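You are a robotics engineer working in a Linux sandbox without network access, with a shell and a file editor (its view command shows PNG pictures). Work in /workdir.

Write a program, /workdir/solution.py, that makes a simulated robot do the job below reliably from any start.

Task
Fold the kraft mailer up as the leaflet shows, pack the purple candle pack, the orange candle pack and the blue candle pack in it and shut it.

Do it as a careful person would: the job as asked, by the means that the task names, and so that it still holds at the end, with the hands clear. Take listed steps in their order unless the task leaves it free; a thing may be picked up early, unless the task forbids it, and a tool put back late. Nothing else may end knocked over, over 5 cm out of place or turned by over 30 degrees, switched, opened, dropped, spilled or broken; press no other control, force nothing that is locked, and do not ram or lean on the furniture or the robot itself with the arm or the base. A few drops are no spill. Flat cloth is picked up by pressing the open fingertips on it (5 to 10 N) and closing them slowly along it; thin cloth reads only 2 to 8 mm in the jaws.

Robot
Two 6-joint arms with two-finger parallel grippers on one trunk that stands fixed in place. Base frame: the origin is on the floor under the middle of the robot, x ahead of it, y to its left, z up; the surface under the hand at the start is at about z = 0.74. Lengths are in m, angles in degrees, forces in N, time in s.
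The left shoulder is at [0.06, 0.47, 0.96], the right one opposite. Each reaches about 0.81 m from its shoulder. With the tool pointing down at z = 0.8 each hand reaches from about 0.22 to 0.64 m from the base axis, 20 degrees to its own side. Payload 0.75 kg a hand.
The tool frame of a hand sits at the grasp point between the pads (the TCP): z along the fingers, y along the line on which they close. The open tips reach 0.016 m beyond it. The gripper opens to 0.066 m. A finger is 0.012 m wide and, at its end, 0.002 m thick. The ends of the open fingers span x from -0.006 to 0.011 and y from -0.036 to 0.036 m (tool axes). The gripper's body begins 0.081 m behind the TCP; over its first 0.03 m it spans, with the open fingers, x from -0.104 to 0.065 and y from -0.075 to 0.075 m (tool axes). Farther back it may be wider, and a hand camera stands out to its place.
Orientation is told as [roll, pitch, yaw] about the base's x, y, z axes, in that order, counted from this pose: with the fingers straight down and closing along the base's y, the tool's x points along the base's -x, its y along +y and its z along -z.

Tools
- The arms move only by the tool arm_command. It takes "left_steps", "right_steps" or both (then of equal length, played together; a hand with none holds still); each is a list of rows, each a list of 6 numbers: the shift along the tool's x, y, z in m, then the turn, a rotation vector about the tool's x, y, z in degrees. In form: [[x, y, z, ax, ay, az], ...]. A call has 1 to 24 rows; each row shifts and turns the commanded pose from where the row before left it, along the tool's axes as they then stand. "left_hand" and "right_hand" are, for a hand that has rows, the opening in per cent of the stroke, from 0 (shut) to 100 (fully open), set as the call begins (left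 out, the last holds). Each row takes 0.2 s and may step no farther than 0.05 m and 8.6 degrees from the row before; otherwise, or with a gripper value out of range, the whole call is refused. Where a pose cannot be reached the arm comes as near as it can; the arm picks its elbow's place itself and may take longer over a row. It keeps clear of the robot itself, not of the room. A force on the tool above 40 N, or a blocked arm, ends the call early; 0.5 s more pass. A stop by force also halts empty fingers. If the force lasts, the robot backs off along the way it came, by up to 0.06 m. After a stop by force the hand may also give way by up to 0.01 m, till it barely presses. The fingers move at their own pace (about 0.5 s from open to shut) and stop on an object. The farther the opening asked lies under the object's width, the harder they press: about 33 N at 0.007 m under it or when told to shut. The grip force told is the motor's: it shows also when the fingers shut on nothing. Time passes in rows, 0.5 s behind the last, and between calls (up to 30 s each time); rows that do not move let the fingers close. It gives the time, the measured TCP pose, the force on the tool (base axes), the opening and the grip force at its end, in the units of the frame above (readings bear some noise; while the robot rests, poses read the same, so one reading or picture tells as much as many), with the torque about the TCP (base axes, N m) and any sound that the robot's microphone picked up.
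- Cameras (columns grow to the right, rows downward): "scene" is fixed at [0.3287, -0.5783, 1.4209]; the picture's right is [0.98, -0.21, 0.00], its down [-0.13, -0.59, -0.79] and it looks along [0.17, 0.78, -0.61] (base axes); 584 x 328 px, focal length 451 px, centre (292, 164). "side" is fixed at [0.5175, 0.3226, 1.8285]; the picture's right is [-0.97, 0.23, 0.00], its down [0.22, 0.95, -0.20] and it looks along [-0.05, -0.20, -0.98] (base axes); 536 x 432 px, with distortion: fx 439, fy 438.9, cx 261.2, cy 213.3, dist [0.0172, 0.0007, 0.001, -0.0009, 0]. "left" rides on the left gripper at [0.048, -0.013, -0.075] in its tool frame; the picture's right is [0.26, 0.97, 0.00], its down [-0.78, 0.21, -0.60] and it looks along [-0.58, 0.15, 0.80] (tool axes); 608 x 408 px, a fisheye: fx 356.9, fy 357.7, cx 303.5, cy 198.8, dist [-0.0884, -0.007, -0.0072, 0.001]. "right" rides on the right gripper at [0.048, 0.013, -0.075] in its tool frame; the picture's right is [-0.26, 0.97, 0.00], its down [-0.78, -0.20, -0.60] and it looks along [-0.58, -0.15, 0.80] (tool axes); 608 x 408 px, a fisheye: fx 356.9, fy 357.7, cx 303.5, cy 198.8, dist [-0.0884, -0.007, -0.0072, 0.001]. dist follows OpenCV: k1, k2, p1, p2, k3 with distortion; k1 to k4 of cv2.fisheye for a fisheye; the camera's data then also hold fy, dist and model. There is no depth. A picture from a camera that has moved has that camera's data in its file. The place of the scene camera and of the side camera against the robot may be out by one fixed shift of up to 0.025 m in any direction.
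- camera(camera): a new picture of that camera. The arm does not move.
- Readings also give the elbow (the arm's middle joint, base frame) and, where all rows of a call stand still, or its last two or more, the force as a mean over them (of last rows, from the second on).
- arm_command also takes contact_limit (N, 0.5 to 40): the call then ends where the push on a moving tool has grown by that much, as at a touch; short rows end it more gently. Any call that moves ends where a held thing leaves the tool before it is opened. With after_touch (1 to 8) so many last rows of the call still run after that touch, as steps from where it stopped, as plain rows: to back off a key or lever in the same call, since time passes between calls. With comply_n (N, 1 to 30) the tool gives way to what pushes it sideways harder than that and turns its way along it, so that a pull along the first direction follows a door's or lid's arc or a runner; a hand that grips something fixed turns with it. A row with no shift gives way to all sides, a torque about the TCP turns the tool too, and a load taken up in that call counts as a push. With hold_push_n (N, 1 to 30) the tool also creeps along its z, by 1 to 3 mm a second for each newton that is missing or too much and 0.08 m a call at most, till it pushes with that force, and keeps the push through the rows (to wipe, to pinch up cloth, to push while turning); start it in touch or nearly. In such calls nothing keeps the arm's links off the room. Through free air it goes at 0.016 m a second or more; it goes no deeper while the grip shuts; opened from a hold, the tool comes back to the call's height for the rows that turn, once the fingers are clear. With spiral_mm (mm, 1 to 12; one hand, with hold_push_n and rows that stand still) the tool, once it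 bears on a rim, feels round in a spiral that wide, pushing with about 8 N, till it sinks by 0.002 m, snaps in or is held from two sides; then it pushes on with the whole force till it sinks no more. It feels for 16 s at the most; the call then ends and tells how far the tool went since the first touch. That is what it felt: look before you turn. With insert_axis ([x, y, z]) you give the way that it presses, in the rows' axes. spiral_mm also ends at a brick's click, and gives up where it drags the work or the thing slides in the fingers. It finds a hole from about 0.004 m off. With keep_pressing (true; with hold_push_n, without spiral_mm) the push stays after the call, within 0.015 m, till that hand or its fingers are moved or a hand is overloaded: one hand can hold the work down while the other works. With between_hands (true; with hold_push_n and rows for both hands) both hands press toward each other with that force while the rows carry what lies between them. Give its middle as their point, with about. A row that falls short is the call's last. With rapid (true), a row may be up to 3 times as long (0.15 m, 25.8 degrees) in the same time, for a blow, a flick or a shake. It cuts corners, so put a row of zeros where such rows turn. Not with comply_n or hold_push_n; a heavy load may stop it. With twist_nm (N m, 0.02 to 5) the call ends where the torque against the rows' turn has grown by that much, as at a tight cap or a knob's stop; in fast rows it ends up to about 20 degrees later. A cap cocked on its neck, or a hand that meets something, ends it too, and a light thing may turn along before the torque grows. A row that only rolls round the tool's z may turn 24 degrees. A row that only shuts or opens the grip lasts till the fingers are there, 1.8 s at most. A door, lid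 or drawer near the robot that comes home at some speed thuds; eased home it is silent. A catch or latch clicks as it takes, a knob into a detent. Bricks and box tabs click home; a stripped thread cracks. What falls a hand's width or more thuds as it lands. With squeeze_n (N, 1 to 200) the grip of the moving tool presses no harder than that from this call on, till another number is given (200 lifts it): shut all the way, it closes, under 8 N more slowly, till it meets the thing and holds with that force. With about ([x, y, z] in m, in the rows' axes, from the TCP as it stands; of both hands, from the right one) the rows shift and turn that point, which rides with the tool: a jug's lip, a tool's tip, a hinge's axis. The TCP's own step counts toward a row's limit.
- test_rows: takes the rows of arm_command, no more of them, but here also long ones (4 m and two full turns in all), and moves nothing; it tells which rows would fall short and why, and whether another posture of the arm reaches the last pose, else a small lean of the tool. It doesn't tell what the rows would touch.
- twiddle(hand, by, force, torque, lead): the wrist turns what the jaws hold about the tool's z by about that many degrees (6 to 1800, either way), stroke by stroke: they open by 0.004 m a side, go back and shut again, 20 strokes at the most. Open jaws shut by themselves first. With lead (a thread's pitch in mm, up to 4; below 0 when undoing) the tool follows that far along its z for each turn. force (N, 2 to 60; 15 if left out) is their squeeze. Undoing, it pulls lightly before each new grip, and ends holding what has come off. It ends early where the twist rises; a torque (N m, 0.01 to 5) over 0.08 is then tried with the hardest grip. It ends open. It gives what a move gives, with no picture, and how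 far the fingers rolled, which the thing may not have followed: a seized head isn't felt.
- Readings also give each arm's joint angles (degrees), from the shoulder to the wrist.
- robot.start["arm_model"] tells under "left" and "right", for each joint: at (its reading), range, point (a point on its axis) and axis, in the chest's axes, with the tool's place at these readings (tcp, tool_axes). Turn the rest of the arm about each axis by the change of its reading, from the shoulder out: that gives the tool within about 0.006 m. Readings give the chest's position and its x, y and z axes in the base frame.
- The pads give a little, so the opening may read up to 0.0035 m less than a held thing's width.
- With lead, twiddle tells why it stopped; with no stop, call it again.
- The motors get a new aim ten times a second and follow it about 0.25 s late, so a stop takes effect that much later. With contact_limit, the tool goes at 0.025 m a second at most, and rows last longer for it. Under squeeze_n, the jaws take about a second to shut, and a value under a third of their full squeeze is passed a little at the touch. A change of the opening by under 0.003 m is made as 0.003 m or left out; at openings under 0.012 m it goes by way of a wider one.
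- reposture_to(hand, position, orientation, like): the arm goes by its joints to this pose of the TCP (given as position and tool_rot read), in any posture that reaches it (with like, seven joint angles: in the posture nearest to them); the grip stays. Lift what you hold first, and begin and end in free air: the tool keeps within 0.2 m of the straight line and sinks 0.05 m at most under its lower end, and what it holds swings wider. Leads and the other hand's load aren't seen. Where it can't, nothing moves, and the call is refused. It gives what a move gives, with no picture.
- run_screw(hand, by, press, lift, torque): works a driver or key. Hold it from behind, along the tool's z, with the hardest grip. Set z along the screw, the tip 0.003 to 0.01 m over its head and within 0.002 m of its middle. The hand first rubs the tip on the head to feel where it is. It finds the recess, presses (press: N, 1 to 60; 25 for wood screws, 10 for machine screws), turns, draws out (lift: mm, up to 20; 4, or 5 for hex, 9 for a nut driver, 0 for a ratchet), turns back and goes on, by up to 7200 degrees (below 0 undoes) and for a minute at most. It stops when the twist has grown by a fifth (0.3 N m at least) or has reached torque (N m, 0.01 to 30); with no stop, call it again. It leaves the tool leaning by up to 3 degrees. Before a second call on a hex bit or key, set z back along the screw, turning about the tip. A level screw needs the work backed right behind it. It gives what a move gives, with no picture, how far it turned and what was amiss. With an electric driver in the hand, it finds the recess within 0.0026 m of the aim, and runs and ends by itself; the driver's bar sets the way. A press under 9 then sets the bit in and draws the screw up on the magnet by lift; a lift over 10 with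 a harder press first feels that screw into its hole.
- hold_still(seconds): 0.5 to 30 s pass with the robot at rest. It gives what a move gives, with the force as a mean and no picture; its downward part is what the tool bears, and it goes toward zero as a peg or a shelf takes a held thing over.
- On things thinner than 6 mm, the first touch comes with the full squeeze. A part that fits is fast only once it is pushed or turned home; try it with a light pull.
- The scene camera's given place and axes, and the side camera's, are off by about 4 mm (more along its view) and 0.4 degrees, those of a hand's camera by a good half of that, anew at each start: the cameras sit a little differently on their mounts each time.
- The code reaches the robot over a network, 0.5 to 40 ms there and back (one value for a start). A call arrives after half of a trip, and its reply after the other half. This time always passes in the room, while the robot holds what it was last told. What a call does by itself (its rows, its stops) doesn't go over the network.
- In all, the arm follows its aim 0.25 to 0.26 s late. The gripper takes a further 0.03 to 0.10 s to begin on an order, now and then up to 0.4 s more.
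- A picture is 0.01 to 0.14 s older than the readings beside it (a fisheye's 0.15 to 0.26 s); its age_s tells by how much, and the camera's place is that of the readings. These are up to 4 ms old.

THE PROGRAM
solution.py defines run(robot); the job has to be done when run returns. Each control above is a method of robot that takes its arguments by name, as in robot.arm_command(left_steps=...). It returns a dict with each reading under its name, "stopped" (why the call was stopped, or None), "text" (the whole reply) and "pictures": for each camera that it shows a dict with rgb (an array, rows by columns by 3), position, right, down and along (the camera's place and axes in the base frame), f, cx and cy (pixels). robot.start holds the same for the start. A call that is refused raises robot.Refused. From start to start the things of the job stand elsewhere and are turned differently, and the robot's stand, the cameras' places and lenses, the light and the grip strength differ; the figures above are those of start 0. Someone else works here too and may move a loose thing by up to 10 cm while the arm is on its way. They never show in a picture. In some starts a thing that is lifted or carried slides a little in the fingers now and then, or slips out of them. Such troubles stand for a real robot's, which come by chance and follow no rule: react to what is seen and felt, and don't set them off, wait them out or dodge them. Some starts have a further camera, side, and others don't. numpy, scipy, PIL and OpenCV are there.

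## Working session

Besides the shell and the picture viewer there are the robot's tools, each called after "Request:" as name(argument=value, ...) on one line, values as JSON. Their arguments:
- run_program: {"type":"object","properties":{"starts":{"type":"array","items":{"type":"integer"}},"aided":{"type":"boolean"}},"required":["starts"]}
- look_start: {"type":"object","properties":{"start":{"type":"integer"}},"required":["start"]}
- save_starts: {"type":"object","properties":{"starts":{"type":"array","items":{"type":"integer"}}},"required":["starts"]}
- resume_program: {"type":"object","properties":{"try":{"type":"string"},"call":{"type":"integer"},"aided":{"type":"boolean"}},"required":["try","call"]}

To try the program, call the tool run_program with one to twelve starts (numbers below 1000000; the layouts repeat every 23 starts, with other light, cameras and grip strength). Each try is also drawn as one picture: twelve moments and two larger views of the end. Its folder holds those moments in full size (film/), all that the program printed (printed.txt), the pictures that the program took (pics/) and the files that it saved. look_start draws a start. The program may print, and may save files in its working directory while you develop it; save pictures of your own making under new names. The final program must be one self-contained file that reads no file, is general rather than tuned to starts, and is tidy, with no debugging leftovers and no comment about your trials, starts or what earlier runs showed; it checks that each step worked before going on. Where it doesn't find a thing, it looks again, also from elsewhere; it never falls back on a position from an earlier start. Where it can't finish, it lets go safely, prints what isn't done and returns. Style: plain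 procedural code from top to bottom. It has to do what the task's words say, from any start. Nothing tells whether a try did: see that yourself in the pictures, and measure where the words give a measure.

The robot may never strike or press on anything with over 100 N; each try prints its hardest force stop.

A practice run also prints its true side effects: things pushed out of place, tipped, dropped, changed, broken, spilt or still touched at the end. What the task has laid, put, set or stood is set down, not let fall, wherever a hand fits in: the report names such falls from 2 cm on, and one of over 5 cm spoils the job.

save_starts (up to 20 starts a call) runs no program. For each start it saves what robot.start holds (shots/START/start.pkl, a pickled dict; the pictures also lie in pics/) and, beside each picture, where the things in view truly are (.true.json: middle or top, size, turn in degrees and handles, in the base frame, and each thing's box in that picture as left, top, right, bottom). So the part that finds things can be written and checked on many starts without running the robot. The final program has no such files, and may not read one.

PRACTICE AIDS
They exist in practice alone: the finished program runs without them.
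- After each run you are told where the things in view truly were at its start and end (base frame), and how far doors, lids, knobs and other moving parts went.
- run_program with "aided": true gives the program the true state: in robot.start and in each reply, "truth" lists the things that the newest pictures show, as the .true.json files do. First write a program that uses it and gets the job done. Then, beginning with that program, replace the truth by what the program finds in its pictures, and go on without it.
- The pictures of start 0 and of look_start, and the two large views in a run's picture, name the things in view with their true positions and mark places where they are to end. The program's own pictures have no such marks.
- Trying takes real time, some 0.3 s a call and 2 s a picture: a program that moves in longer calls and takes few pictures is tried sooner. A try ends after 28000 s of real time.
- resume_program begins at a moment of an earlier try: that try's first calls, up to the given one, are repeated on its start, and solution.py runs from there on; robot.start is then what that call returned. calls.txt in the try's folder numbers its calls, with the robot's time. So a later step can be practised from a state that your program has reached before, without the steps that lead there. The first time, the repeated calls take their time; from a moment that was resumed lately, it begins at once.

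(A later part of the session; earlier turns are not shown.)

```bash
cd /workdir && cat src/b_motion.py
```

```text
# ---------------------------------------------------------------- moving the arms
# The joints are soft, rub, and are read with an offset.  Each command therefore leads the wanted
# angles by what friction, weight and the wanted push take up.

STIFFNESS = np.array([110, 230, 230, 50, 100, 13.0])  # N m per radian
HALF_TURN = turn(Z, 180)

job = SimpleNamespace()
arms = {hand: SimpleNamespace() for hand in HANDS}


def begin(robot):
    job.robot, job.reading = robot, robot.start
    job.box, job.folds, job.obstacles = None, {}, []
    for hand, arm in arms.items():
        arm.offset, arm.push, arm.load = np.zeros(6), np.zeros(3), None
        restart(hand)


def restart(hand):
    """Takes the place where the hand is for the place where it was told to be."""
    arm = arms[hand]
    arm.told, arm.goal, arm.lead = pose_read(hand), joints(hand), np.zeros(6)


def pose_read(hand):
    axes = Rotation.from_euler("xyz", job.reading[hand + "_tool_rot"], degrees=True).as_matrix() @ DOWN
    return frame(1000 * np.array(job.reading[hand + "_position"]), axes) @ frame(TIP)


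def joints(hand):
    """The true joint angles."""
    read = np.array(job.reading[hand + "_joint angles"])[[0, 1, 3, 4, 5, 6]] * JOINT_SIGN[hand]
    if abs(read[4]) > 10:
        read = nearest_posture(hand, pose_read(hand), read)
    return read + arms[hand].offset


def pose_of(hand):
    return forward(hand, joints(hand))


def goal_of(hand):
    return forward(hand, arms[hand].goal)


def gap_of(hand):
    return 1000 * job.reading[hand + "_finger_gap"]


def friction_band(hand, q):
    """The leads at which each joint begins to move backward and forward."""
    pose, points, axes = arm_links(hand, q)
    masses = [(0.8, 0.3 * points[1] + 0.7 * points[2], 2), (0.7, (points[2] + points[3]) / 2, 4),
              (0.3, points[3] + 40 * pose[:3, 2], 5), (0.6, points[3] + 110 * pose[:3, 2] - 15 * pose[:3, 0], 6)]
    load = np.zeros(6)
    for mass, place, borne_by in masses:
        load[:borne_by] += -9.81e-3 * mass * (np.cross(place - points, Z) * axes).sum(1)[:borne_by]
    middle = np.array([0, -0.53, 0.40, -0.05, 0.06, 0]) + np.array([0, -0.119, -0.225, -0.66, -0.51, 0.86]) * load
    width = np.array([0.23, -0.06, 0.25, 0.05, 0.03, 0.34]) + np.array([0, 0.097, 0.036, 0.35, 0.21, -1]) * abs(load)
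    return middle - np.maximum(width, 0), middle + np.maximum(width, 0)


def command_for(hand, q):
    """The pose to ask for so that the joints come to q."""
    arm = arms[hand]
    arm.lead = np.clip(arm.lead + 4 * (q - arm.goal), *friction_band(hand, q))
    arm.goal = q
    pose, points, axes = arm_links(hand, q)
    torque = np.cross(axes, pose[:3, 3] - points) @ arm.push / 1000
    return forward(hand, q - arm.offset + arm.lead + np.degrees(torque / STIFFNESS))


def rows_between(a, b, count):
    a, b = a @ frame(-TIP), b @ frame(-TIP)
    turning = list(rotation_between(a, b) / count)
    return [[float(value) for value in list(blend(a, b, i / count)[:3, :3].T @ (b[:3, 3] - a[:3, 3]) / count / 1000) + turning]
            for i in range(count)]


def call(**arguments):
    job.reading = job.robot.arm_command(**arguments)
    if job.reading["stopped"]:
        for hand in HANDS:
            arms[hand].push = np.zeros(3)
            restart(hand)
        raise Trouble("the arm was stopped: " + job.reading["stopped"])


def drive(paths, gaps=None, squeeze=None, pushes=None):
    """Plays lists of joint angles, one list for each hand that moves, with openings and lists of pushes (N)."""
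    rows = {hand: [] for hand in paths}
    for i, step in enumerate(zip(*paths.values())):
        for hand in pushes or ():
            arms[hand].push = pushes[hand][i]
        asked = {hand: command_for(hand, q) for hand, q in zip(paths, step)}
        count = int(max(steps_between(arms[hand].told, asked[hand], 46, 8.4) for hand in paths)) + 1
        for hand in paths:
            rows[hand] += rows_between(arms[hand].told, asked[hand], count)
            arms[hand].told = asked[hand]
    options = {hand + "_hand": float(np.clip(100 * gap / OPEN, 0, 100)) for hand, gap in (gaps or {}).items()}
    if squeeze:
        options["squeeze_n"] = squeeze
    count = len(next(iter(rows.values())))
    for first in range(0, count, 24):
        call(**{hand + "_steps": rows[hand][first:first + 24] for hand in rows}, **options)


def grip(hand, gap, squeeze=200):
    call(**{hand + "_steps": [[0] * 6] * 2, hand + "_hand": float(np.clip(100 * gap / OPEN, 0, 100))}, squeeze_n=squeeze)
    return gap_of(hand)


def trace(hand, q, poses, pace=25.0):
    """Joint angles that lead from q along straight lines through the poses; None where the arm can't."""
    path = []
    for target in poses:
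        start, share = forward(hand, q), 0.0
        stride = 1 / max(1, np.ceil(steps_between(start, target, pace, min(8, pace / 3.5))))
        while share < 1 - 1e-6:
            for part in (1, 0.5, 0.25, 0.1):
                ahead = min(1, share + part * stride)
                found = nearest_posture(hand, blend(start, target, ahead), q)
                if found is None:
                    return None
                if np.abs(found - q).max() < 14:
                    break
            q, share = found, ahead
            path.append(q)
    return path


def move(hand, poses, pace=25.0, gap=None, squeeze=None):
    """Straight moves through one or more poses, by pace mm in each fifth of a second."""
    path = trace(hand, arms[hand].goal, np.reshape(poses, (-1, 4, 4)), pace)
    if path is None or min(joint_room(q) for q in path) < 0:
        raise Trouble(f"the {hand} arm cannot follow a move")
    drive({hand: path}, None if gap is None else {hand: gap}, squeeze)


def shove(hand, poses, pushes):
    """Goes through poses that lie close together, pushing with a force (N) at each."""
    path = [arms[hand].goal]
    for pose in poses:
        path.append(nearest_posture(hand, pose, path[-1]))
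        if path[-1] is None or joint_room(path[-1]) < 0:
            raise Trouble(f"the {hand} arm cannot follow a move")
    drive({hand: path[1:]}, pushes={hand: pushes})


def press(hand, force):
    """Presses down with a force (N) from where the hand is."""
    arm = arms[hand]
    wanted = 0.8 * force
    for _ in range(3):
        rows = []
        for push in np.linspace(-arm.push[2], wanted, 2 + int(abs(wanted + arm.push[2]) / 4))[1:]:
            arm.push = -push * Z
            asked = command_for(hand, arm.goal)
            rows, arm.told = rows + rows_between(arm.told, asked, 1), asked
        call(**{hand + "_steps": rows})
        missing = force - job.reading[hand + "_contact_force"][2]
        if abs(missing) < 0.15 * force:
            return
        wanted = np.clip(wanted + 0.8 * missing, 0.3 * force, 2 * force)


def settle(hand, within=0.8):
    """Takes out what friction has left between the hand and its goal."""
    arm = arms[hand]
    for _ in range(3):
        miss = arm.goal - joints(hand)
        if np.linalg.norm(goal_of(hand)[:3, 3] - pose_of(hand)[:3, 3]) < within:
            return
        low, high = friction_band(hand, arm.goal)
        edge = 0.1 * (high - low)
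        moved = np.where(miss > 0, np.maximum(arm.lead + miss, high - edge), np.minimum(arm.lead + miss, low + edge))
        arm.lead = np.where(np.abs(miss) < 0.05, arm.lead, moved)
        asked = forward(hand, arm.goal - arm.offset + arm.lead)
        rows, arm.told = rows_between(arm.told, asked, 2), asked
        call(**{hand + "_steps": rows})


# ---------------------------------------------------------------- finding a way

def other(hand):
    return HANDS[hand == "left"]


def room_around(hand, q, gap, points):
    """The least distance of the hand and forearm from the table, the robot's stand, the other arm and the points."""
    pose = forward(hand, q)
    own = arm_points(hand, q, gap)
    if arms[hand].load is not None:
        own = np.vstack([own, apply(pose, arms[hand].load)])
    partner = other(hand)
    theirs = arm_points(partner, arms[partner].goal, gap_of(partner))
    near = np.vstack([points.data, theirs])
    near = near[np.linalg.norm(near - apply(pose, (0, 0, -100)), axis=1) < 190]
    return min(own[:, 2].min() - TABLE, np.maximum(own[:, 0] - 195, own[:, 2] - 835).min(),
               points.query(own)[0].min(), cKDTree(theirs).query(own)[0].min() - 15,
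               hand_clearance(pose, gap, near) if len(near) else 100)


def surroundings():
    points = [np.array([[2000.0, 0, 0]])] + job.obstacles
    if job.box is not None:
        points.append(apply(job.box, mailer_points(job.folds)))
    return cKDTree(np.vstack(points))


def joint_line(hand, a, b):
    count = max(1, int(np.ceil(np.abs(b - a).max() / 8)), int(np.ceil(steps_between(forward(hand, a), forward(hand, b), 36, 8))))
    return list(np.linspace(a, b, count + 1)[1:])


def way_points(hand, q):
    """Postures from which to leave or reach q: itself, then ever farther up and back."""
    pose = forward(hand, q)
    home = unit((SHOULDER[hand] - pose[:3, 3]) * (1, 1, 0))
    found = [q]
    for distance in (50, 100, 160, 230):
        for direction in (Z, -pose[:3, 2], unit(Z + home)):
            higher = nearest_posture(hand, frame(distance * direction) @ pose, q)
            if higher is not None and joint_room(higher) > 0 and np.abs(higher - q).max() < 100:
                found.append(higher)
    return found


def find_way(hand, target, gap):
    """Postures by which the arm gets to the target without touching anything."""
    start, points = arms[hand].goal, surroundings()
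    ends = [room_around(hand, q, gap, points) for q in (start, target)]

    def free(a, b, wanted):
        line = joint_line(hand, a, b)
        return all(room_around(hand, line[i], gap, points) > wanted for i in np.argsort(np.abs(np.linspace(-1, 1, len(line)))))

    for margin in (25, 12, 5):
        outs = [q for q in way_points(hand, start) if q is start or free(start, q, min(margin, ends[0] - 2))]
        ins = [q for q in way_points(hand, target) if q is target or free(target, q, min(margin, ends[1] - 2))]
        pairs = [(a, b) for a in outs for b in ins]
        pairs.sort(key=lambda pair: np.abs(np.diff([start, *pair, target], axis=0))[:, :3].sum())
        for a, b in pairs:
            if free(a, b, min([margin] + [room - 2 for room, q, end in zip(ends, (a, b), (start, target)) if q is end])):
                return [q for q in (a, b) if q is not start and q is not target] + [target]
    raise Trouble(f"the {hand} arm finds no free way")


def reposture(hand, q):
    """Goes to a posture by the joints.  After it the pose that the robot was told is known exactly."""
    arm = arms[hand]
    read = q - arm.offset
    tool = forward(hand, read) @ frame(-TIP)
    job.reading = job.robot.reposture_to(
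        hand=hand, position=(tool[:3, 3] / 1000).tolist(), like=np.insert(read * JOINT_SIGN[hand], 2, 0).tolist(),
        orientation=Rotation.from_matrix(tool[:3, :3] @ DOWN).as_euler("xyz", degrees=True).tolist())
    arm.told, arm.goal, arm.lead = forward(hand, read), joints(hand), q - joints(hand)


def travel(hand, target, gap):
    """Takes the hand through free air to a posture."""
    arm = arms[hand]
    arm.push = np.zeros(3)
    gaps = None if arm.load is not None else {hand: gap}
    path = []
    for q in find_way(hand, target, max(gap, gap_of(hand))):
        last = path[-1] if path else arm.goal
        if last[4] * q[4] > 0:
            path += joint_line(hand, last, q)
            continue
        drive({hand: path or [arm.goal]}, gaps)
        path = []
        reposture(hand, q)
    drive({hand: path or [target]}, gaps)


def best_posture(hand, poses, flips=(False, True)):
    """For a row of poses: the room that the joints have, the first posture, and the hand's half turn if any."""
    best = (-np.inf, -np.inf, None, None)
    theirs = cKDTree(arm_points(other(hand), arms[other(hand)].goal, gap_of(other(hand))))
    for flip in flips:
        roll = HALF_TURN if flip else np.eye(4)
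        for q in postures(hand, poses[0] @ roll):
            path = trace(hand, q, [pose @ roll for pose in poses], 40)
            if path is None:
                continue
            room = min(joint_room(p) for p in path)
            for p in path[::2]:
                points = arm_points(hand, p, 0)
                room = min(room, np.maximum(points[:, 0] - 195, points[:, 2] - 835).min(), theirs.query(points)[0].min() - 20,
                           hand_clearance(forward(hand, p), 0, theirs.data) - 5,
                           hand_corners(forward(hand, p), 0, 60)[:, 2].min() - TABLE)
            score = min(room, 12) - np.abs(q - arms[hand].goal).max() / 40
            if room > 0 and score > best[0]:
                best = (score, room, q, roll)
    return best[1:]


def reach(hand, poses, gap, flips=(False, True)):
    """Brings the hand to the first pose, such that it can go on through the others.  Returns its half turn."""
    room, q, roll = best_posture(hand, poses, flips)
    if q is None:
        raise Trouble(f"the {hand} arm cannot reach")
    travel(hand, q, gap)
    return roll
```

```bash
cd /workdir && cat dev/dbg.py dev/ops3.py dev/e8.py dev/mk.sh
```

```text
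# development aids, appended to the sources
import pickle,time,sys,traceback
np.set_printoptions(precision=1,suppress=True,linewidth=200)
OFF={3:{'left':[-0.5,-0.1,0.1,0.2,-1.4,0.3],'right':[0.6,0.3,-0.2,-2.2,0.9,-1.1]},22:{'left':[-1.3,.8,-.5,4.5,.6,.7],'right':[1.4,.1,-.3,-2.2,-1.7,.3]},12:{'left':[-.2,-.2,.2,-1.3,-2.3,-2],'right':[-1.1,-.1,-.1,3.2,-.1,2.1]}}
D=SimpleNamespace(n=0,log=[],out=None,t0=time.time())
def P(*a):
    if D.out is None: D.out=open('out.txt','w')
    print('#%d t%.0f'%(D.n,job.reading['clock']),*a,file=D.out,flush=True)
class Counted:
    def __init__(s,r): s.r=r;s.start=r.start;s.Refused=r.Refused
    def __getattr__(s,k):
        def f(**kw):
            r=getattr(s.r,k)(**kw);D.n+=1
            if k!='camera':
                e=[l for l in r['text'].split('\n') if l and not l.startswith(('left','right','chest','clock','truth','stops so'))]
                if e or r['stopped']: P('  !!',k,r['stopped'],e)
            return r
        return f
def short(k): return {'left':'L','right':'R'}.get(k.split()[0],'')+''.join(w[:2] for w in k.split() if w not in SIDES)
def tname(n):
    n=n[13:].replace('outer wall','outer').replace('inner wall','inner').replace('wall top','top').replace(' wall','').replace('lid wing','wing').replace('tuck flap','tuck')
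    return n
def snap(cam,tag='',use=True):
    r=job.robot.camera(camera=cam);tr=r.get('truth') or []
    D.log.append(dict(tag=tag,cam=cam,pic=r['pictures'][cam],truth=tr,q={h:joints(h) for h in HANDS},gap={h:gap_of(h) for h in HANDS},off={h:arms[h].offset.copy() for h in HANDS},box=job.box,folds=dict(job.folds)))
    m=[t for t in tr if t['name']=='kraft mailer'];f={tname(t['name']):t['now'] for t in tr if 'now' in t and t['name'].startswith('kraft')}
    P('[%d]'%(len(D.log)-1),tag,cam,m and (m[0]['centre'],m[0]['yaw'],m[0]['tilt']),{short(k):round(v) for k,v in f.items() if abs(v)>.5})
    if use:
        if m: job.box=on_table(1000*m[0]['centre'][0],1000*m[0]['centre'][1],m[0]['yaw'])
        job.folds.update(f)
        if getattr(D,'dry',0) and tag=='142': job.folds['back']=138
    return r
def say(tag,h,finger=0):
    Mi=invert(job.box);g=gap_of(h);a=apply(Mi@pose_of(h),(0,finger*g/2,0));d=apply(Mi@goal_of(h),(0,finger*g/2,0))
    P(tag,h[0],'at',a,'err',a-d,'F',Mi[:3,:3]@job.reading[h+'_contact_force'],'gap %.1f'%g,'q',joints(h).round().astype(int))
def mark(name):
    st=dict(n=D.n,job={k:v for k,v in vars(job).items() if k not in('robot','reading')},arms={h:vars(arms[h]) for h in HANDS},reading={k:v for k,v in job.reading.items() if k not in('pictures','truth')})
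    pickle.dump(st,open('mark_%s.pkl'%name,'wb'));P('MARK',name)
def resume(robot,path):
    st=pickle.load(open('/workdir/runs/'+path,'rb'));job.robot=Counted(robot);job.reading=st['reading'];vars(job).update(st['job']);D.n=st['n']
    for h in HANDS: vars(arms[h]).update(st['arms'][h])
def fresh(robot,s):
    begin(Counted(robot))
    for h in HANDS: arms[h].offset=np.array(OFF[s][h],float);restart(h)
    tr=robot.start['truth'];m=[t for t in tr if t['name']=='kraft mailer'][0];job.box=on_table(1000*m['centre'][0],1000*m['centre'][1],m['yaw'])
    r=[t for t in tr if t['name']=='order rack']
    if r: job.obstacles=[apply(on_table(1000*r[0]['centre'][0],1000*r[0]['centre'][1],r[0]['yaw']),[(x,y,z) for x in range(-60,61,15) for y in range(-100,101,20) for z in(10,35,60,85)])]
def guarded(f):
    try: f()
    except Exception: P(traceback.format_exc())
    finally: pickle.dump(dict(log=D.log),open('log.pkl','wb'));P('real %.0f'%(time.time()-D.t0))

def parkboth():
    for h,y in(('left',400),('right',-300)): reposture(h,postures(h,aim((340,y,960),-Z,Y))[0])

def tip_pose(place, tilt, toward, roll=0, normal=None):
    """Pose in the mailer's frame of shut fingers that lean by tilt toward an azimuth.  At roll 0 they close in the
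    plane in which they lean.  With a normal, they touch a face at place."""
    pose = aim(place, leaning(tilt, toward), spin(Z, toward) @ (-cos(tilt), 0, sin(tilt))) @ turn(Z, roll)
    if normal is not None:
        pose[:3, 3] += normal * (np.abs(normal @ pose[:3, :2]) @ (5, 2))
    return pose

def in_room(poses):
    return [job.box @ pose for pose in poses]

def pin(hand, x, y, tilt, toward, roll, force=25):
    spot = tip_pose((x, y, CARD), tilt, toward, roll, Z)
    poses = in_room([shift(z=12) @ spot @ shift(z=-40), shift(z=12) @ spot, shift(z=-1) @ spot])
    reach(hand, poses, 0, (False,))
    move(hand, poses[1:], 12)
    press(hand, force);say('pin', hand)

def withdraw(hand, distance=60, up=0, pace=25):
    arms[hand].push = np.zeros(3)
    raised = shift(z=up) @ goal_of(hand)
    move(hand, [raised, raised @ shift(z=-distance)], pace)

def unpin(hand, distance=60):
    withdraw(hand, distance, 12)

def park(hand):
    place = {'left': (300, 480, 1000), 'right': (300, -250, 1000)}[hand]
    reach(hand, [aim(place, -Z, Y)], gap_of(hand), (False,))

def rest_of(bend):
    return 0.55 * (bend - 10)

WING, EAR = 'left wing', 'left front ear'
HOLDS = {WING: aim((-132, 172, 0), (sin(78), -cos(78), 0), Z), EAR: aim((-131, -87, 0), (sin(68), cos(68), 0), Z) @ HALF_TURN}

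def hold_pose(flap, wall, angle, box=None):
    folds = {'back' if flap == WING else 'front': wall, flap: angle}
    return (job.box if box is None else box) @ panel_frame(flap, folds) @ HOLDS[flap]

def entry_pose(flap):
    at = hold_pose(flap, job.folds.get('front', 0) if flap == EAR else 0, job.folds[flap] + 3)
    return turn(job.box[:3, 1], (37 if flap == WING else 41) - job.folds[flap], at[:3, 3]) @ at

def take_flap(flap, later):
    at = entry_pose(flap)
    roll = reach('left', [at @ shift(z=-40), at, hold_pose(flap, 0, 50)] + later, 24, (False, True) if flap == WING else (False,))
    move('left', at @ roll, 12)
    P('flap gap', grip('left', 0))
    move('left', hold_pose(flap, 0, 50) @ roll, 20)
    return roll

def edge_pose(inner, outward, gap, angle):
    return job.box @ turn(np.cross(outward, Z), angle, inner) @ aim(inner + outward * gap / 2, -Z, outward)

def lift_flap(hand, edge, outward, spare=4, force=16, top=56):
    inner = np.array(edge, float) - (OPEN - spare) * outward + CARD * Z
    roll = reach(hand, [edge_pose(inner + 40 * Z, outward, OPEN, -2)] + [edge_pose(inner, outward, OPEN, a) for a in (-2, 30, top)], OPEN)
    fb = -1 if roll[1, 1] > 0 else 1
    move(hand, edge_pose(inner + 8 * Z, outward, OPEN, -2) @ roll, 15);settle(hand);say('hover',hand,fb)
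    move(hand, edge_pose(inner - Z, outward, OPEN, -2) @ roll, 6)
    press(hand, force);say('press %.0f'%arms[hand].push[2],hand,fb)
    gap = grip(hand, 0, 4);say('squeeze',hand,fb)
    inner = apply(invert(job.box) @ pose_of(hand) @ roll, (0, -gap / 2, 0)) * (1, 1, 0) + CARD * Z
    for a, pace in ((6, 7), (15, 10), (top, 12)):
        move(hand, edge_pose(inner, outward, gap, a) @ roll, pace)
    say('rot',hand,fb);snap(hand,'rot%d'%a,False)
    move(hand, edge_pose(inner, outward, gap, 35) @ roll, 25)
    move(hand, [edge_pose(inner, outward, OPEN, a) @ roll for a in (35, 10)], 20, gap=OPEN, squeeze=200)
    arms[hand].push = np.zeros(3)
    move(hand, [edge_pose(inner + z * Z, outward, OPEN, 10) @ roll for z in (4, 15, 50)], 15)
    snap(hand,'free')

def start_front_wall(station):
    lift_flap('left', (-149, -81, 0), -X)
    if getattr(D,'dry',0): job.folds[EAR]=26
    swing = [hold_pose(EAR, a, 55, station) for a in (0, 25, 52)]
    take_flap(EAR, swing)
    move('left', swing[0], 20);job.box = station
    move('left', [shift(z=1) @ p for p in swing[1:]], 15);snap('left', 'swung', False);say('swung', 'left')
    move('left', hold_pose(EAR, 22, 32), 20);grip('left', 24);withdraw('left', 45);snap('left', 'free');snap('side', 'free')

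def finger_pose(place, outward, tilt, gap, toward=None):
    along, up = -sin(tilt) * outward - cos(tilt) * Z, -cos(tilt) * outward + sin(tilt) * Z
    return job.box @ aim(place + up * gap / 2, along, up)

def raise_edge(hand, hinge, outward, radius, top, tilt, push, gap=16):
    hinge = np.array(hinge, float)
    ray = lambda a: cos(a) * outward + sin(a) * Z
    S = lambda r, a, z=0: finger_pose(hinge + r * ray(a) + z * Z, outward, tilt, gap)
    roll = reach(hand, [S(radius + 7, 0, 30), S(radius + 7, 0), S(radius, top / 2), S(radius, top)], gap)
    fb = -1 if roll[1, 1] > 0 else 1
    move(hand, S(radius + 7, 0, 8) @ roll, 12);settle(hand)
    move(hand, S(radius + 7, 0, -1) @ roll, 5);press(hand, 8);say('down', hand, fb)
    R = job.box[:3, :3];dn = arms[hand].push
    shove(hand, [S(radius + r, 0, -1) @ roll for r in np.linspace(7,-5,7)[1:]], [dn - R @ outward * (push-dn[2]*.6) * k for k in (.4, .6, .8, 1, 1, 1)]);say('in', hand, fb)
    radius=(apply(invert(job.box)@pose_of(hand),(0,fb*gap/2,0))-hinge)@outward
    angles = [b for b in (0, .5, 1, 2, 4, 7, 10, 14, 18, 23, 28, 34, 40, 46, 52, 58, 64, 70) if b <= top]
    shove(hand, [S(radius, b) @ roll for b in angles], [-R @ ray(b) * push+dn*max(0,.6-.6*b) for b in angles])
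    say('arc', hand, fb);snap(hand, 'arc', False)
    shove(hand, [S(radius+r, top*k) @ roll for r,k in((0,.8),(0,.6),(2,.5),(8,.4),(14,.4))], [-R @ ray(top*.6) * push*k for k in(.8,.6,.3,0,0)])
    move(hand, S(radius + 20, top *.4, 40) @ roll)

def wall_face(name, angle, x, r):
    pose = panel_frame(name, {name: angle})
    return apply(pose, (x, ENDS[name] * (WALL_HINGE + r), -CARD / 2)), -pose[:3, 2]

def fold_back_wall(station, bend=168):
    sched = ((15, 50), (30, 45), (50, 35), (70, 20), (95, 8), (112, 0), (128, 0), (142, 0))
    wing_pose = lambda a, b: hold_pose(WING, a, b, station)
    roll = take_flap(WING, [wing_pose(0, 50)] + [wing_pose(a, b) for a, b in sched])
    move('left', wing_pose(0, 50) @ roll, 20);job.box = station
    swing = [wing_pose(a, b) @ roll for a, b in sched]
    pin('right', 80, -20, 44, -15, 270, 18)
    move('left', swing[:6], 20);snap('side', '112', False)
    unpin('right', 110)
    move('left', swing[6:], 20);snap('side', '142');snap('scene','142');say('swung', 'left')
    mark('swung')
    def presser(angle):
        place, normal = wall_face('back', angle, 86, 52)
        return job.box @ tip_pose(place, 50, np.interp(angle, (138, 168), (5, -10)), 270, normal)
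    now = 136
    poses = [shift(z=25) @ presser(now) @ shift(z=-40), shift(z=25) @ presser(now), presser(now), presser(bend)]
    reach('right', poses, 0, (False,))
    move('right', poses[1:3], 12)
    shove('right', [presser(now + 1), presser(now + 2), presser(now + 3)], [-4 * Z, -8 * Z, -10 * Z]);say('R2', 'right')
    grip('left', 36);withdraw('left', 40);snap('side', 'handed', False)
    angles = np.linspace(now + 3, bend, 7)
    shove('right', [presser(a) for a in angles], [-10 * Z] * 7);say('R2 down', 'right');snap('side', 'down', False);snap('left', 'down', False)
    shove('right', [presser(a) for a in angles[::-1]], [-f * Z for f in np.linspace(10, 8, 7)]);say('R2 up', 'right');snap('left', 'up', False)
    move('left', swing[-1], 12);P('gap', grip('left', 0))
    withdraw('right', 110, 25)
    move('left', [wing_pose(a, b) @ roll for a, b in ((120, 5), (100, 12), (rest_of(bend), 15))], 20);snap('side', 'back', False)
    grip('left', 30);withdraw('left', 50);snap('side', 'released')

def fold_front_wall(bend=168, x=22):
    pin('right', 110, 30, 44, -15, 270);snap('side', 'pinned')
    def pusher(angle):
        place, normal = wall_face('front', angle, x, 56)
        if angle < 70:
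            place, normal = wall_face('front', angle, x, 65)[0] + (0, 2, -8), -Y
        return job.box @ tip_pose(place, np.interp(angle, (25, 168), (8, 28)), -90, 270, normal)
    force = lambda a, k: -job.box[:3, :3] @ wall_face('front', a, x, 56)[1] * k * 0.11
    now = job.folds['front']
    angles = np.linspace(now, bend, 18)
    out = shift(*(-14 * job.box[:3, 1])) @ pusher(now)
    reach('left', [shift(z=40) @ out, out] + [pusher(a) for a in angles[::4]], 0, (False,))
    move('left', [out, pusher(now)], 10)
    shove('left', [pusher(a) for a in angles[:9]], [force(a, a - max(now, rest_of(a))) for a in angles[:9]]);say('mid', 'left');snap('side', 'mid', False)
    shove('left', [pusher(a) for a in angles[9:]], [force(a, a - max(now, rest_of(a))) for a in angles[9:]]);say('down', 'left');snap('side', 'down', False);snap('left', 'down', False)
    angles = np.linspace(bend, 75, 12)
    shove('left', [pusher(a) for a in angles], [force(a, max(0, a - rest_of(bend))) for a in angles])
    withdraw('left', 60, 20);snap('side', 'released')

def run(robot):
    resume(robot,'026_start3/mark_a.pkl');guarded(go)
def go():
    S1=on_table(386,245,-95);S2=on_table(398,245,-98)
    fold_back_wall(S1);snap('scene');mark('back')
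    if getattr(D,'dry',0): job.folds.update(back=87)
    start_front_wall(S2);mark('front')
    if getattr(D,'dry',0): job.folds.update(front=23)
    fold_front_wall();mark('walls')
#!/bin/bash
# mk.sh experiment.py : sources + aids + experiment -> solution.py
cd /workdir; cat src/[a-y]_*.py dev/dbg.py $1 > solution.py; python3 -c "import solution"
```

Request:
resume_program(try="026_start3", call=41, aided=true)

```text
start 3: the program ran to its end; ended at 134 s after 53 calls; force stops 0; side effects: none; picture: runs/033_start3/film.png
truly, at the start (base frame, m): kraft mailer middle [0.362, 0.038, 0.741], turned -51.0 degrees; candle pack middle [0.321, -0.263, 0.787], turned -179.0 degrees; kraft mailer inside top [0.365, 0.041, 0.743], turned -51.0 degrees; candle pack middle [0.322, -0.327, 0.787], turned -179.0 degrees; candle pack middle [0.324, -0.391, 0.787], turned -179.0 degrees; kraft mailer front wall middle [0.295, -0.016, 0.741], turned to 0.0 degrees (shut 90.0, open 0.0); order rack middle [0.322, -0.327, 0.756], turned -179.0 degrees; kraft mailer left front ear middle [0.218, 0.08, 0.741], turned to -0.0 degrees (shut 90.0, open 0.0); kraft mailer right front ear middle [0.374, -0.112, 0.741], turned to -0.0 degrees (shut 90.0, open 0.0); kraft mailer left outer wall middle [0.277, 0.144, 0.741], turned to -0.0 degrees (shut 90.0, open 0.0); red t-shirt middle [0.67, -0.457, 0.767], its own corners (two of the hem, then the upper outer ends) [[0.644, -0.534, 0.745], [0.567, -0.38, 0.745], [0.695, -0.393, 0.745], [0.683, -0.478, 0.745]], the middle of its top edge [0.697, -0.39, 0.746], 19% lying open; kraft mailer right outer wall middle [0.448, -0.067, 0.741], turned to -0.0 degrees (shut 90.0, open 0.0); kraft mailer back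 wall middle [0.43, 0.093, 0.741], turned to -0.0 degrees (shut 90.0, open 0.0); kraft mailer left wall top middle [0.254, 0.171, 0.741], turned to -0.0 degrees (shut 90.0, open 0.0); plastic tray middle [0.65, -0.47, 0.758], turned -90.0 degrees; kraft mailer left back ear middle [0.35, 0.188, 0.741], turned to 0.0 degrees (shut 90.0, open 0.0)
truly, at the end (base frame, m): kraft mailer middle [0.336, 0.303, 0.742], turned -105.0 degrees; candle pack middle [0.321, -0.263, 0.787], turned -179.0 degrees; kraft mailer inside top [0.34, 0.302, 0.743], turned -105.0 degrees; candle pack middle [0.322, -0.327, 0.787], turned -179.0 degrees; candle pack middle [0.324, -0.391, 0.787], turned -179.0 degrees; kraft mailer left front ear middle [0.285, 0.444, 0.742], turned to 0.1 degrees (shut 90.0, open 0.0); kraft mailer left outer wall middle [0.371, 0.434, 0.742], turned to 0.1 degrees (shut 90.0, open 0.0); kraft mailer right lid wing middle [0.403, 0.165, 0.85], turned to 0.7 degrees (shut 90.0, open 0.0); kraft mailer left wall top middle [0.38, 0.469, 0.742], turned to 0.4 degrees (shut 90.0, open 0.0); kraft mailer front wall middle [0.252, 0.325, 0.742], turned to -0.0 degrees (shut 90.0, open 0.0); kraft mailer left inner wall middle [0.389, 0.503, 0.742], turned to 0.3 degrees (shut 90.0, open 0.0); kraft mailer left back ear middle [0.432, 0.405, 0.77], turned to -1.2 degrees (shut 90.0, open 0.0); kraft mailer right back ear middle [0.368, 0.166, 0.77], turned to 1.4 degrees (shut 90.0, open 0.0); kraft mailer left lid wing middle [0.458, 0.39, 0.851], turned to 11.0 degrees (shut 90.0, open 0.0); kraft mailer back wall middle [0.4, 0.286, 0.772], turned to 66.7 degrees (shut 90.0, open 0.0); kraft mailer right inner wall middle [0.283, 0.103, 0.742], turned to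 0.3 degrees (shut 90.0, open 0.0)
truly, parts that move: kraft mailer front wall turns from 90 (shut) to 0 (open) degrees: 0 at the start, 0 to 0.8 on the way, -0 at the end; kraft mailer left front ear turns from 90 (shut) to 0 (open) degrees: -0 at the start, -0 to 11.2 on the way, 0.1 at the end; kraft mailer right front ear turns from 90 (shut) to 0 (open) degrees: -0 at the start, -0 to 1.4 on the way, 1.3 at the end; kraft mailer left outer wall turns from 90 (shut) to 0 (open) degrees: -0 at the start, -0.3 to 0.6 on the way, 0.1 at the end; kraft mailer right outer wall turns from 90 (shut) to 0 (open) degrees: -0 at the start, -0 to 0.7 on the way, 0.3 at the end; kraft mailer back wall turns from 90 (shut) to 0 (open) degrees: -0 at the start, -0 to 136.5 on the way, 66.7 at the end; kraft mailer left wall top turns from 90 (shut) to 0 (open) degrees: -0 at the start, -0 to 0.4 on the way, 0.4 at the end; kraft mailer left back ear turns from 90 (shut) to 0 (open) degrees: 0 at the start, -1.8 to 0.1 on the way, -1.2 at the end
```

```bash
cd /workdir && cat runs/033_start3/out.txt; cat dev/mont.py; python3 dev/mont.py 033 "[0,1,2,3,4,5]" 3 0.9
```

```text
#45 t62 flap gap 3.6
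#50 t72 pin r at [ 78.9 -19.5   7.2] err [-1.1  0.5  1.7] F [ 3.3 -1.  17.3] gap 0.0 q [ 63  62  57  16  17 -20]
#52 t77 [0] 112 side ([0.378, 0.244, 0.742], -91.0, 0) {'Lwi': -1, 'Rou': 1, 'Rfrea': 1, 'ba': 102}
#55 t81 [1] 142 side ([0.376, 0.242, 0.741], -94.0, 0) {'Lwi': 1, 'Rwi': -1}
#56 t81 [2] 142 scene ([0.376, 0.242, 0.742], -94.0, 0) {'Lwi': 1, 'Rwi': -1, 'Rfrea': 1}
#56 t81 swung l at [-134.6  -27.9   78. ] err [ 1.7 -1.   3.9] F [-1.7  2.6  4.8] gap 1.7 q [ 24  43 125 -70  87  42]
#56 t81 MARK swung
#59 t86 R2 r at [92.4 24.6 33.1] err [ 6.4  6.2 -6.7] F [-8.7  7.3  2.6] gap 0.0 q [ 54  62  53  54  34 -74]
#62 t89 [3] handed side ([0.337, 0.249, 0.742], -102.0, 0) {'Rbaea': 1, 'Rwi': 1, 'ba': 88, 'Lwi': 16, 'Lbaea': -1}
#63 t91 R2 down r at [93.4 10.7 11.2] err [ 7.4  6.3 -6.7] F [-4.6  5.7 -0.5] gap 0.0 q [ 59  59  64  56  15 -66]
#64 t91 [4] down side ([0.331, 0.256, 0.742], -109.0, 0) {'Rbaea': 2, 'Rwi': 3, 'ba': 82, 'Lbaea': -1, 'Lwi': 16}
#65 t91 [5] down left ([0.331, 0.256, 0.742], -109.0, 0) {'Rbaea': 2, 'Rwi': 3, 'ba': 82, 'Lbaea': -1, 'Lwi': 16}
#66 t93 R2 up r at [95.4 13.8 16.2] err [  9.4  -4.6 -23.6] F [12.  -8.   5.4] gap 0.0 q [ 54  63  54  53  34 -74]
#67 t93 [6] up left ([0.333, 0.257, 0.742], -109.0, 0) {'Rbaea': 1, 'ba': 75, 'Lbaea': -1}
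#69 t96 gap 0.0
#72 t100 [7] back side ([0.339, 0.297, 0.741], -106.0, 0) {'Lwi': 15, 'Lbaea': -1, 'Rwi': 1, 'Lou': 1, 'ba': 71, 'Rbaea': 1}
#75 t103 [8] released side ([0.34, 0.298, 0.741], -106.0, 0) {'Lwi': 11, 'Rwi': 1, 'Lbaea': -1, 'Rbaea': 1, 'ba': 67}
#76 t103 [9]  scene ([0.34, 0.298, 0.741], -106.0, 0) {'Lwi': 11, 'Rwi': 1, 'Lbaea': -1, 'Rbaea': 1, 'ba': 67}
#76 t103 MARK back
#82 t114 hover l at [-87.  -81.4  11.5] err [-0.  -0.4  0.5] F [ 1.4 -3.5 -1.4] gap 66.0 q [ -7  11 144  -5  25  13]
#85 t117 press -24 l at [-87.3 -82.6   0.5] err [-0.1 -1.6 -1.5] F [-0.5 -0.  16.4] gap 65.7 q [ -6  14 145  -5  22  15]
#86 t123 squeeze l at [-88.  -82.7   0.3] err [ 1.  -1.7 -1.6] F [ 1.   0.7 19.1] gap 62.0 q [ -7  14 145  -5  22  14]
#89 t129 rot l at [-101.9  -87.8   18.9] err [ 3.4 -5.1 -9.8] F [-3.2 -3.6  4.2] gap 0.0 q [-51  33 133  47  63 -77]
#90 t129 [10] rot56 left ([0.336, 0.306, 0.742], -105.0, 0) {'Rwi': 1, 'Lbaea': -1, 'Rbaea': 1, 'ba': 67, 'Lwi': 11}
#94 t134 [11] free left ([0.336, 0.303, 0.742], -105.0, 0) {'Rwi': 1, 'Lbaea': -1, 'Rbaea': 1, 'Lwi': 11, 'ba': 67}
#94 t134 Traceback (most recent call last):
  File "solution.py", line 630, in guarded
    try: f()
         ~^^
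  File "solution.py", line 797, in go
    start_front_wall(S2);mark('front')
    ~~~~~~~~~~~~~~~~^^^^
  File "solution.py", line 714, in start_front_wall
    take_flap(EAR, swing)
    ~~~~~~~~~^^^^^^^^^^^^
  File "solution.py", line 683, in take_flap
    roll = reach('left', [at @ shift(z=-40), at, hold_pose(flap, 0, 50)] + later, 24, (False, True) if flap == WING else (False,))
  File "solution.py", line 579, in reach
    raise Trouble(f"the {hand} arm cannot reach")
<run_path>.Trouble: the left arm cannot reach

#94 t134 real 112
import sys;sys.path.insert(0,'/workdir/dev')
from vis import *
d=sys.argv[1];d=sorted(glob.glob('/workdir/runs/%03d_*'%int(d)))[0] if d.isdigit() else d
L=pickle.load(open(d+'/log.pkl','rb'))['log']
idx=eval(sys.argv[2]) if len(sys.argv)>2 else range(len(L))
ims=[]
for i in idx:
    im=L[i]['pic']['rgb'].copy();cv2.putText(im,'%d %s'%(i,L[i]['tag']),(5,20),0,.7,(255,0,0),2);ims.append(im)
montage(ims,'/workdir/m1.png',cols=int(sys.argv[3]) if len(sys.argv)>3 else 3,scale=float(sys.argv[4]) if len(sys.argv)>4 else .8)
```

View /workdir/m1.png

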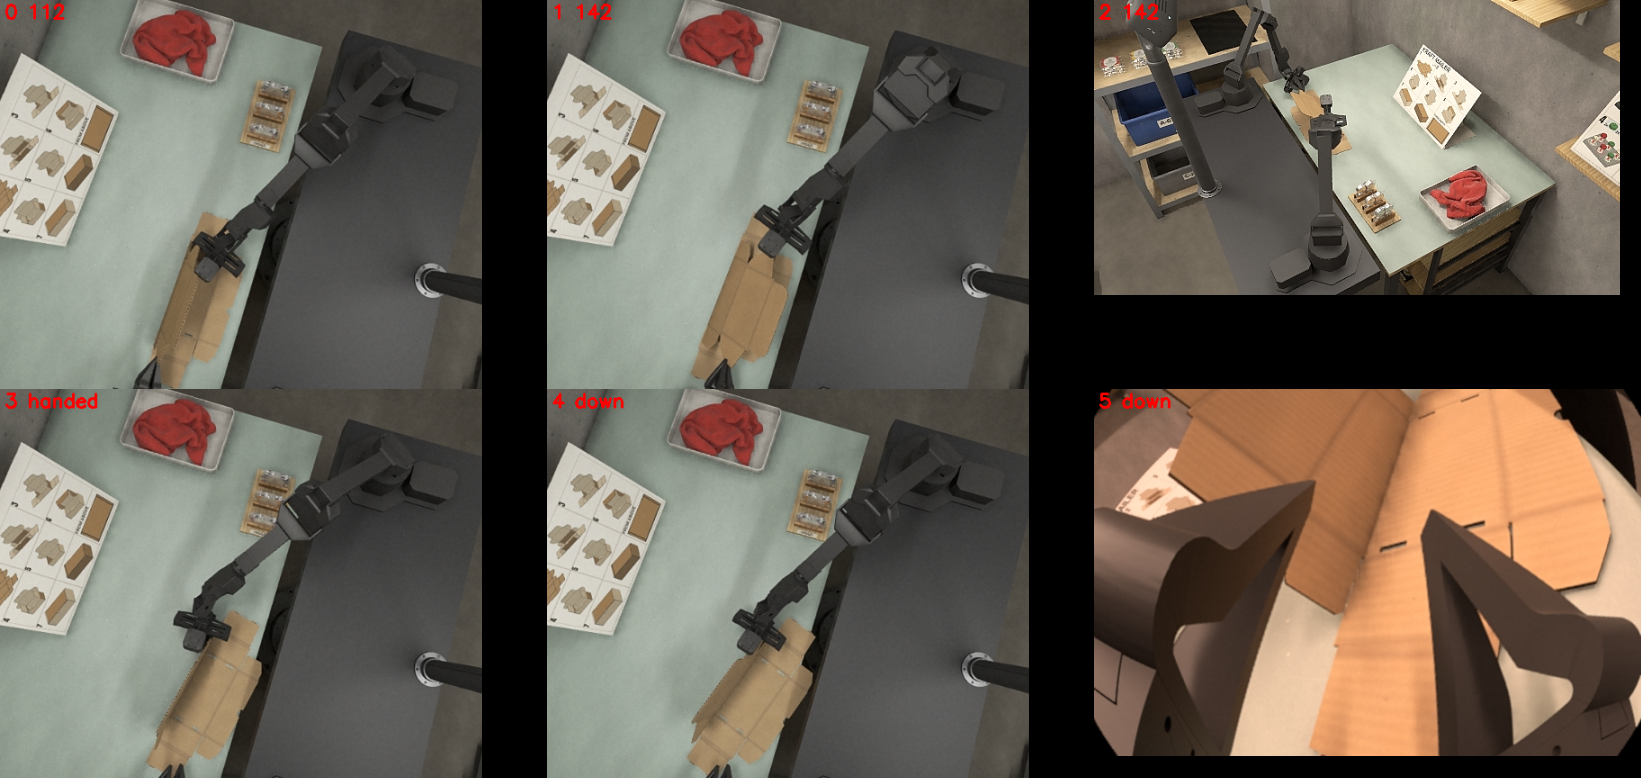

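```bash
cd /workdir && python3 dev/mont.py 033 "[9,10,11]" 3 0.9; grep -h -o "'[A-Za-z]*': -[0-9]*" runs/*/out.txt | sort | uniq -c | sort -k3 -n | head -12; cat dev/ev.py dev/dry.py; ls runs/033_start3 runs/033_start3/film | head -40
```

```text
      1 'Rwi': -15
      1 'Lwi': -3
      1 'li': -3
      4 'fw': -2
      1 'Lto': -1
      1 'Lwi': -1
      1 'fw': -1
      7 'Rwi': -1
      9 'Lbaea': -1
"""offline evaluation of planned moves"""
from chk import *
import itertools
def tip(place,tilt,az,roll=0):
    """roll 0: closing direction in the vertical plane"""
    return aim(place,leaning(tilt,az),spin(Z,az)@np.array([-cos(tilt),0,sin(tilt)]))@turn(Z,roll)
def arm_ev(hand,box,poses,gap=0,oth=None):
    best=None
    P=dense([box@p for p in poses],30,10)
    for q in postures(hand,P[0]):
        qs=[q]
        for p in P[1:]:
            q=nearest_posture(hand,p,q)
            if q is None: break
            qs.append(q)
        else:
            jr=min(joint_room(q) for q in qs);pts=[arm_points(hand,q,gap) for q in qs]
            slab=min(np.maximum(p[:,0]-182,p[:,2]-832).min() for p in pts)
            o=99
            if oth is not None:
                T=cKDTree(oth);o=min(min(T.query(p)[0].min()-10,hand_clearance(forward(hand,q),gap,oth)) for p,q in zip(pts,qs))
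            r=(min(jr,slab,o),jr,slab,o,qs)
            if best is None or r[0]>best[0]: best=r
    return best or (-99,-99,0,0,None)
def card_ev(steps):
    """steps: (pose,gap,folds,touched panels)"""
    worst=(99,'');tab=99
    for pose,gap,folds,touch in steps:
        for n in PANELS:
            d=hand_clearance(pose,gap,apply(panel_frame(n,folds),SAMPLES[n]),30 if n in touch else 0)
            if n in touch: d+=6
            if d<worst[0]: worst=(d,n)
        tab=min(tab,hand_corners(pose,gap,40)[:,2].min())
    return worst[0],worst[1],tab
def on(name,folds,p): return apply(panel_frame(name,folds),p)
"""dry run of solution.py: kinematics only"""
import sys,os,pickle;sys.path.insert(0,'/workdir');os.makedirs('/tmp/dry',exist_ok=True);os.chdir('/tmp/dry')
import solution as S,numpy as np,time
from scipy.spatial.transform import Rotation as Rot
class Dry:
    Refused=Exception
    def __init__(s,st):
        s.start=pickle.load(open('/workdir/shots/%d/start.pkl'%st,'rb'));sys.path.insert(0,'/workdir/dev');import cam
        s.start['truth']=list(cam.truth(st).values());s.r={k:v for k,v in s.start.items() if k not in('pictures','truth')}
    def reply(s,dt):
        r=dict(S.job.reading);r.pop('pictures',0);r['clock']=r['clock']+dt;r['stopped']=None;r['text']=''
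        for h in S.HANDS:
            q=S.arms[h].goal-S.arms[h].offset if not hasattr(s,'like') or s.like[0]!=h else s.like[1];p=S.forward(h,q)@S.frame(-S.TIP)
            r[h+'_position']=p[:3,3]/1000;r[h+'_tool_rot']=Rot.from_matrix(p[:3,:3]@S.DOWN).as_euler('xyz',degrees=True);r[h+'_joint angles']=np.insert(q*S.JOINT_SIGN[h],2,0)
        s.__dict__.pop('like',0);return r
    def arm_command(s,**k):
        n=len(k.get('left_steps') or k.get('right_steps'));r=s.reply(.5+.2*n)
        for h in S.HANDS:
            if h+'_hand' in k: r[h+'_finger_gap']=k[h+'_hand']*.00066 if k[h+'_hand'] or k.get('squeeze_n',200)>10 else .06
            for row in k.get(h+'_steps',[]): assert np.linalg.norm(row[:3])<=.05 and np.linalg.norm(row[3:])<=8.6,row
        return r
    def reposture_to(s,hand,like,**k):
        s.like=(hand,np.array(like)[[0,1,3,4,5,6]]*S.JOINT_SIGN[hand]);S.P('reposture',hand);return s.reply(3)
    def hold_still(s,seconds): return s.reply(seconds)
    def camera(s,camera): return dict(pictures={camera:s.start['pictures'].get(camera)},truth=[dict(name='x',now=9)])
S.D.dry=True
S.run(Dry(int(sys.argv[1]) if len(sys.argv)>1 else 3));print(open('/tmp/dry/out.txt').read())
runs/033_start3:
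calls.txt
film
film.png
log.pkl
mark_back.pkl
mark_swung.pkl
out.txt
pics
printed.txt
solution.py

runs/033_start3/film:
00_51s.png
01_57s.png
02_69s.png
03_77s.png
04_81s.png
05_86s.png
06_100s.png
07_103s.png
08_109s.png
09_115s.png
10_130s.png
11_134s.png
```

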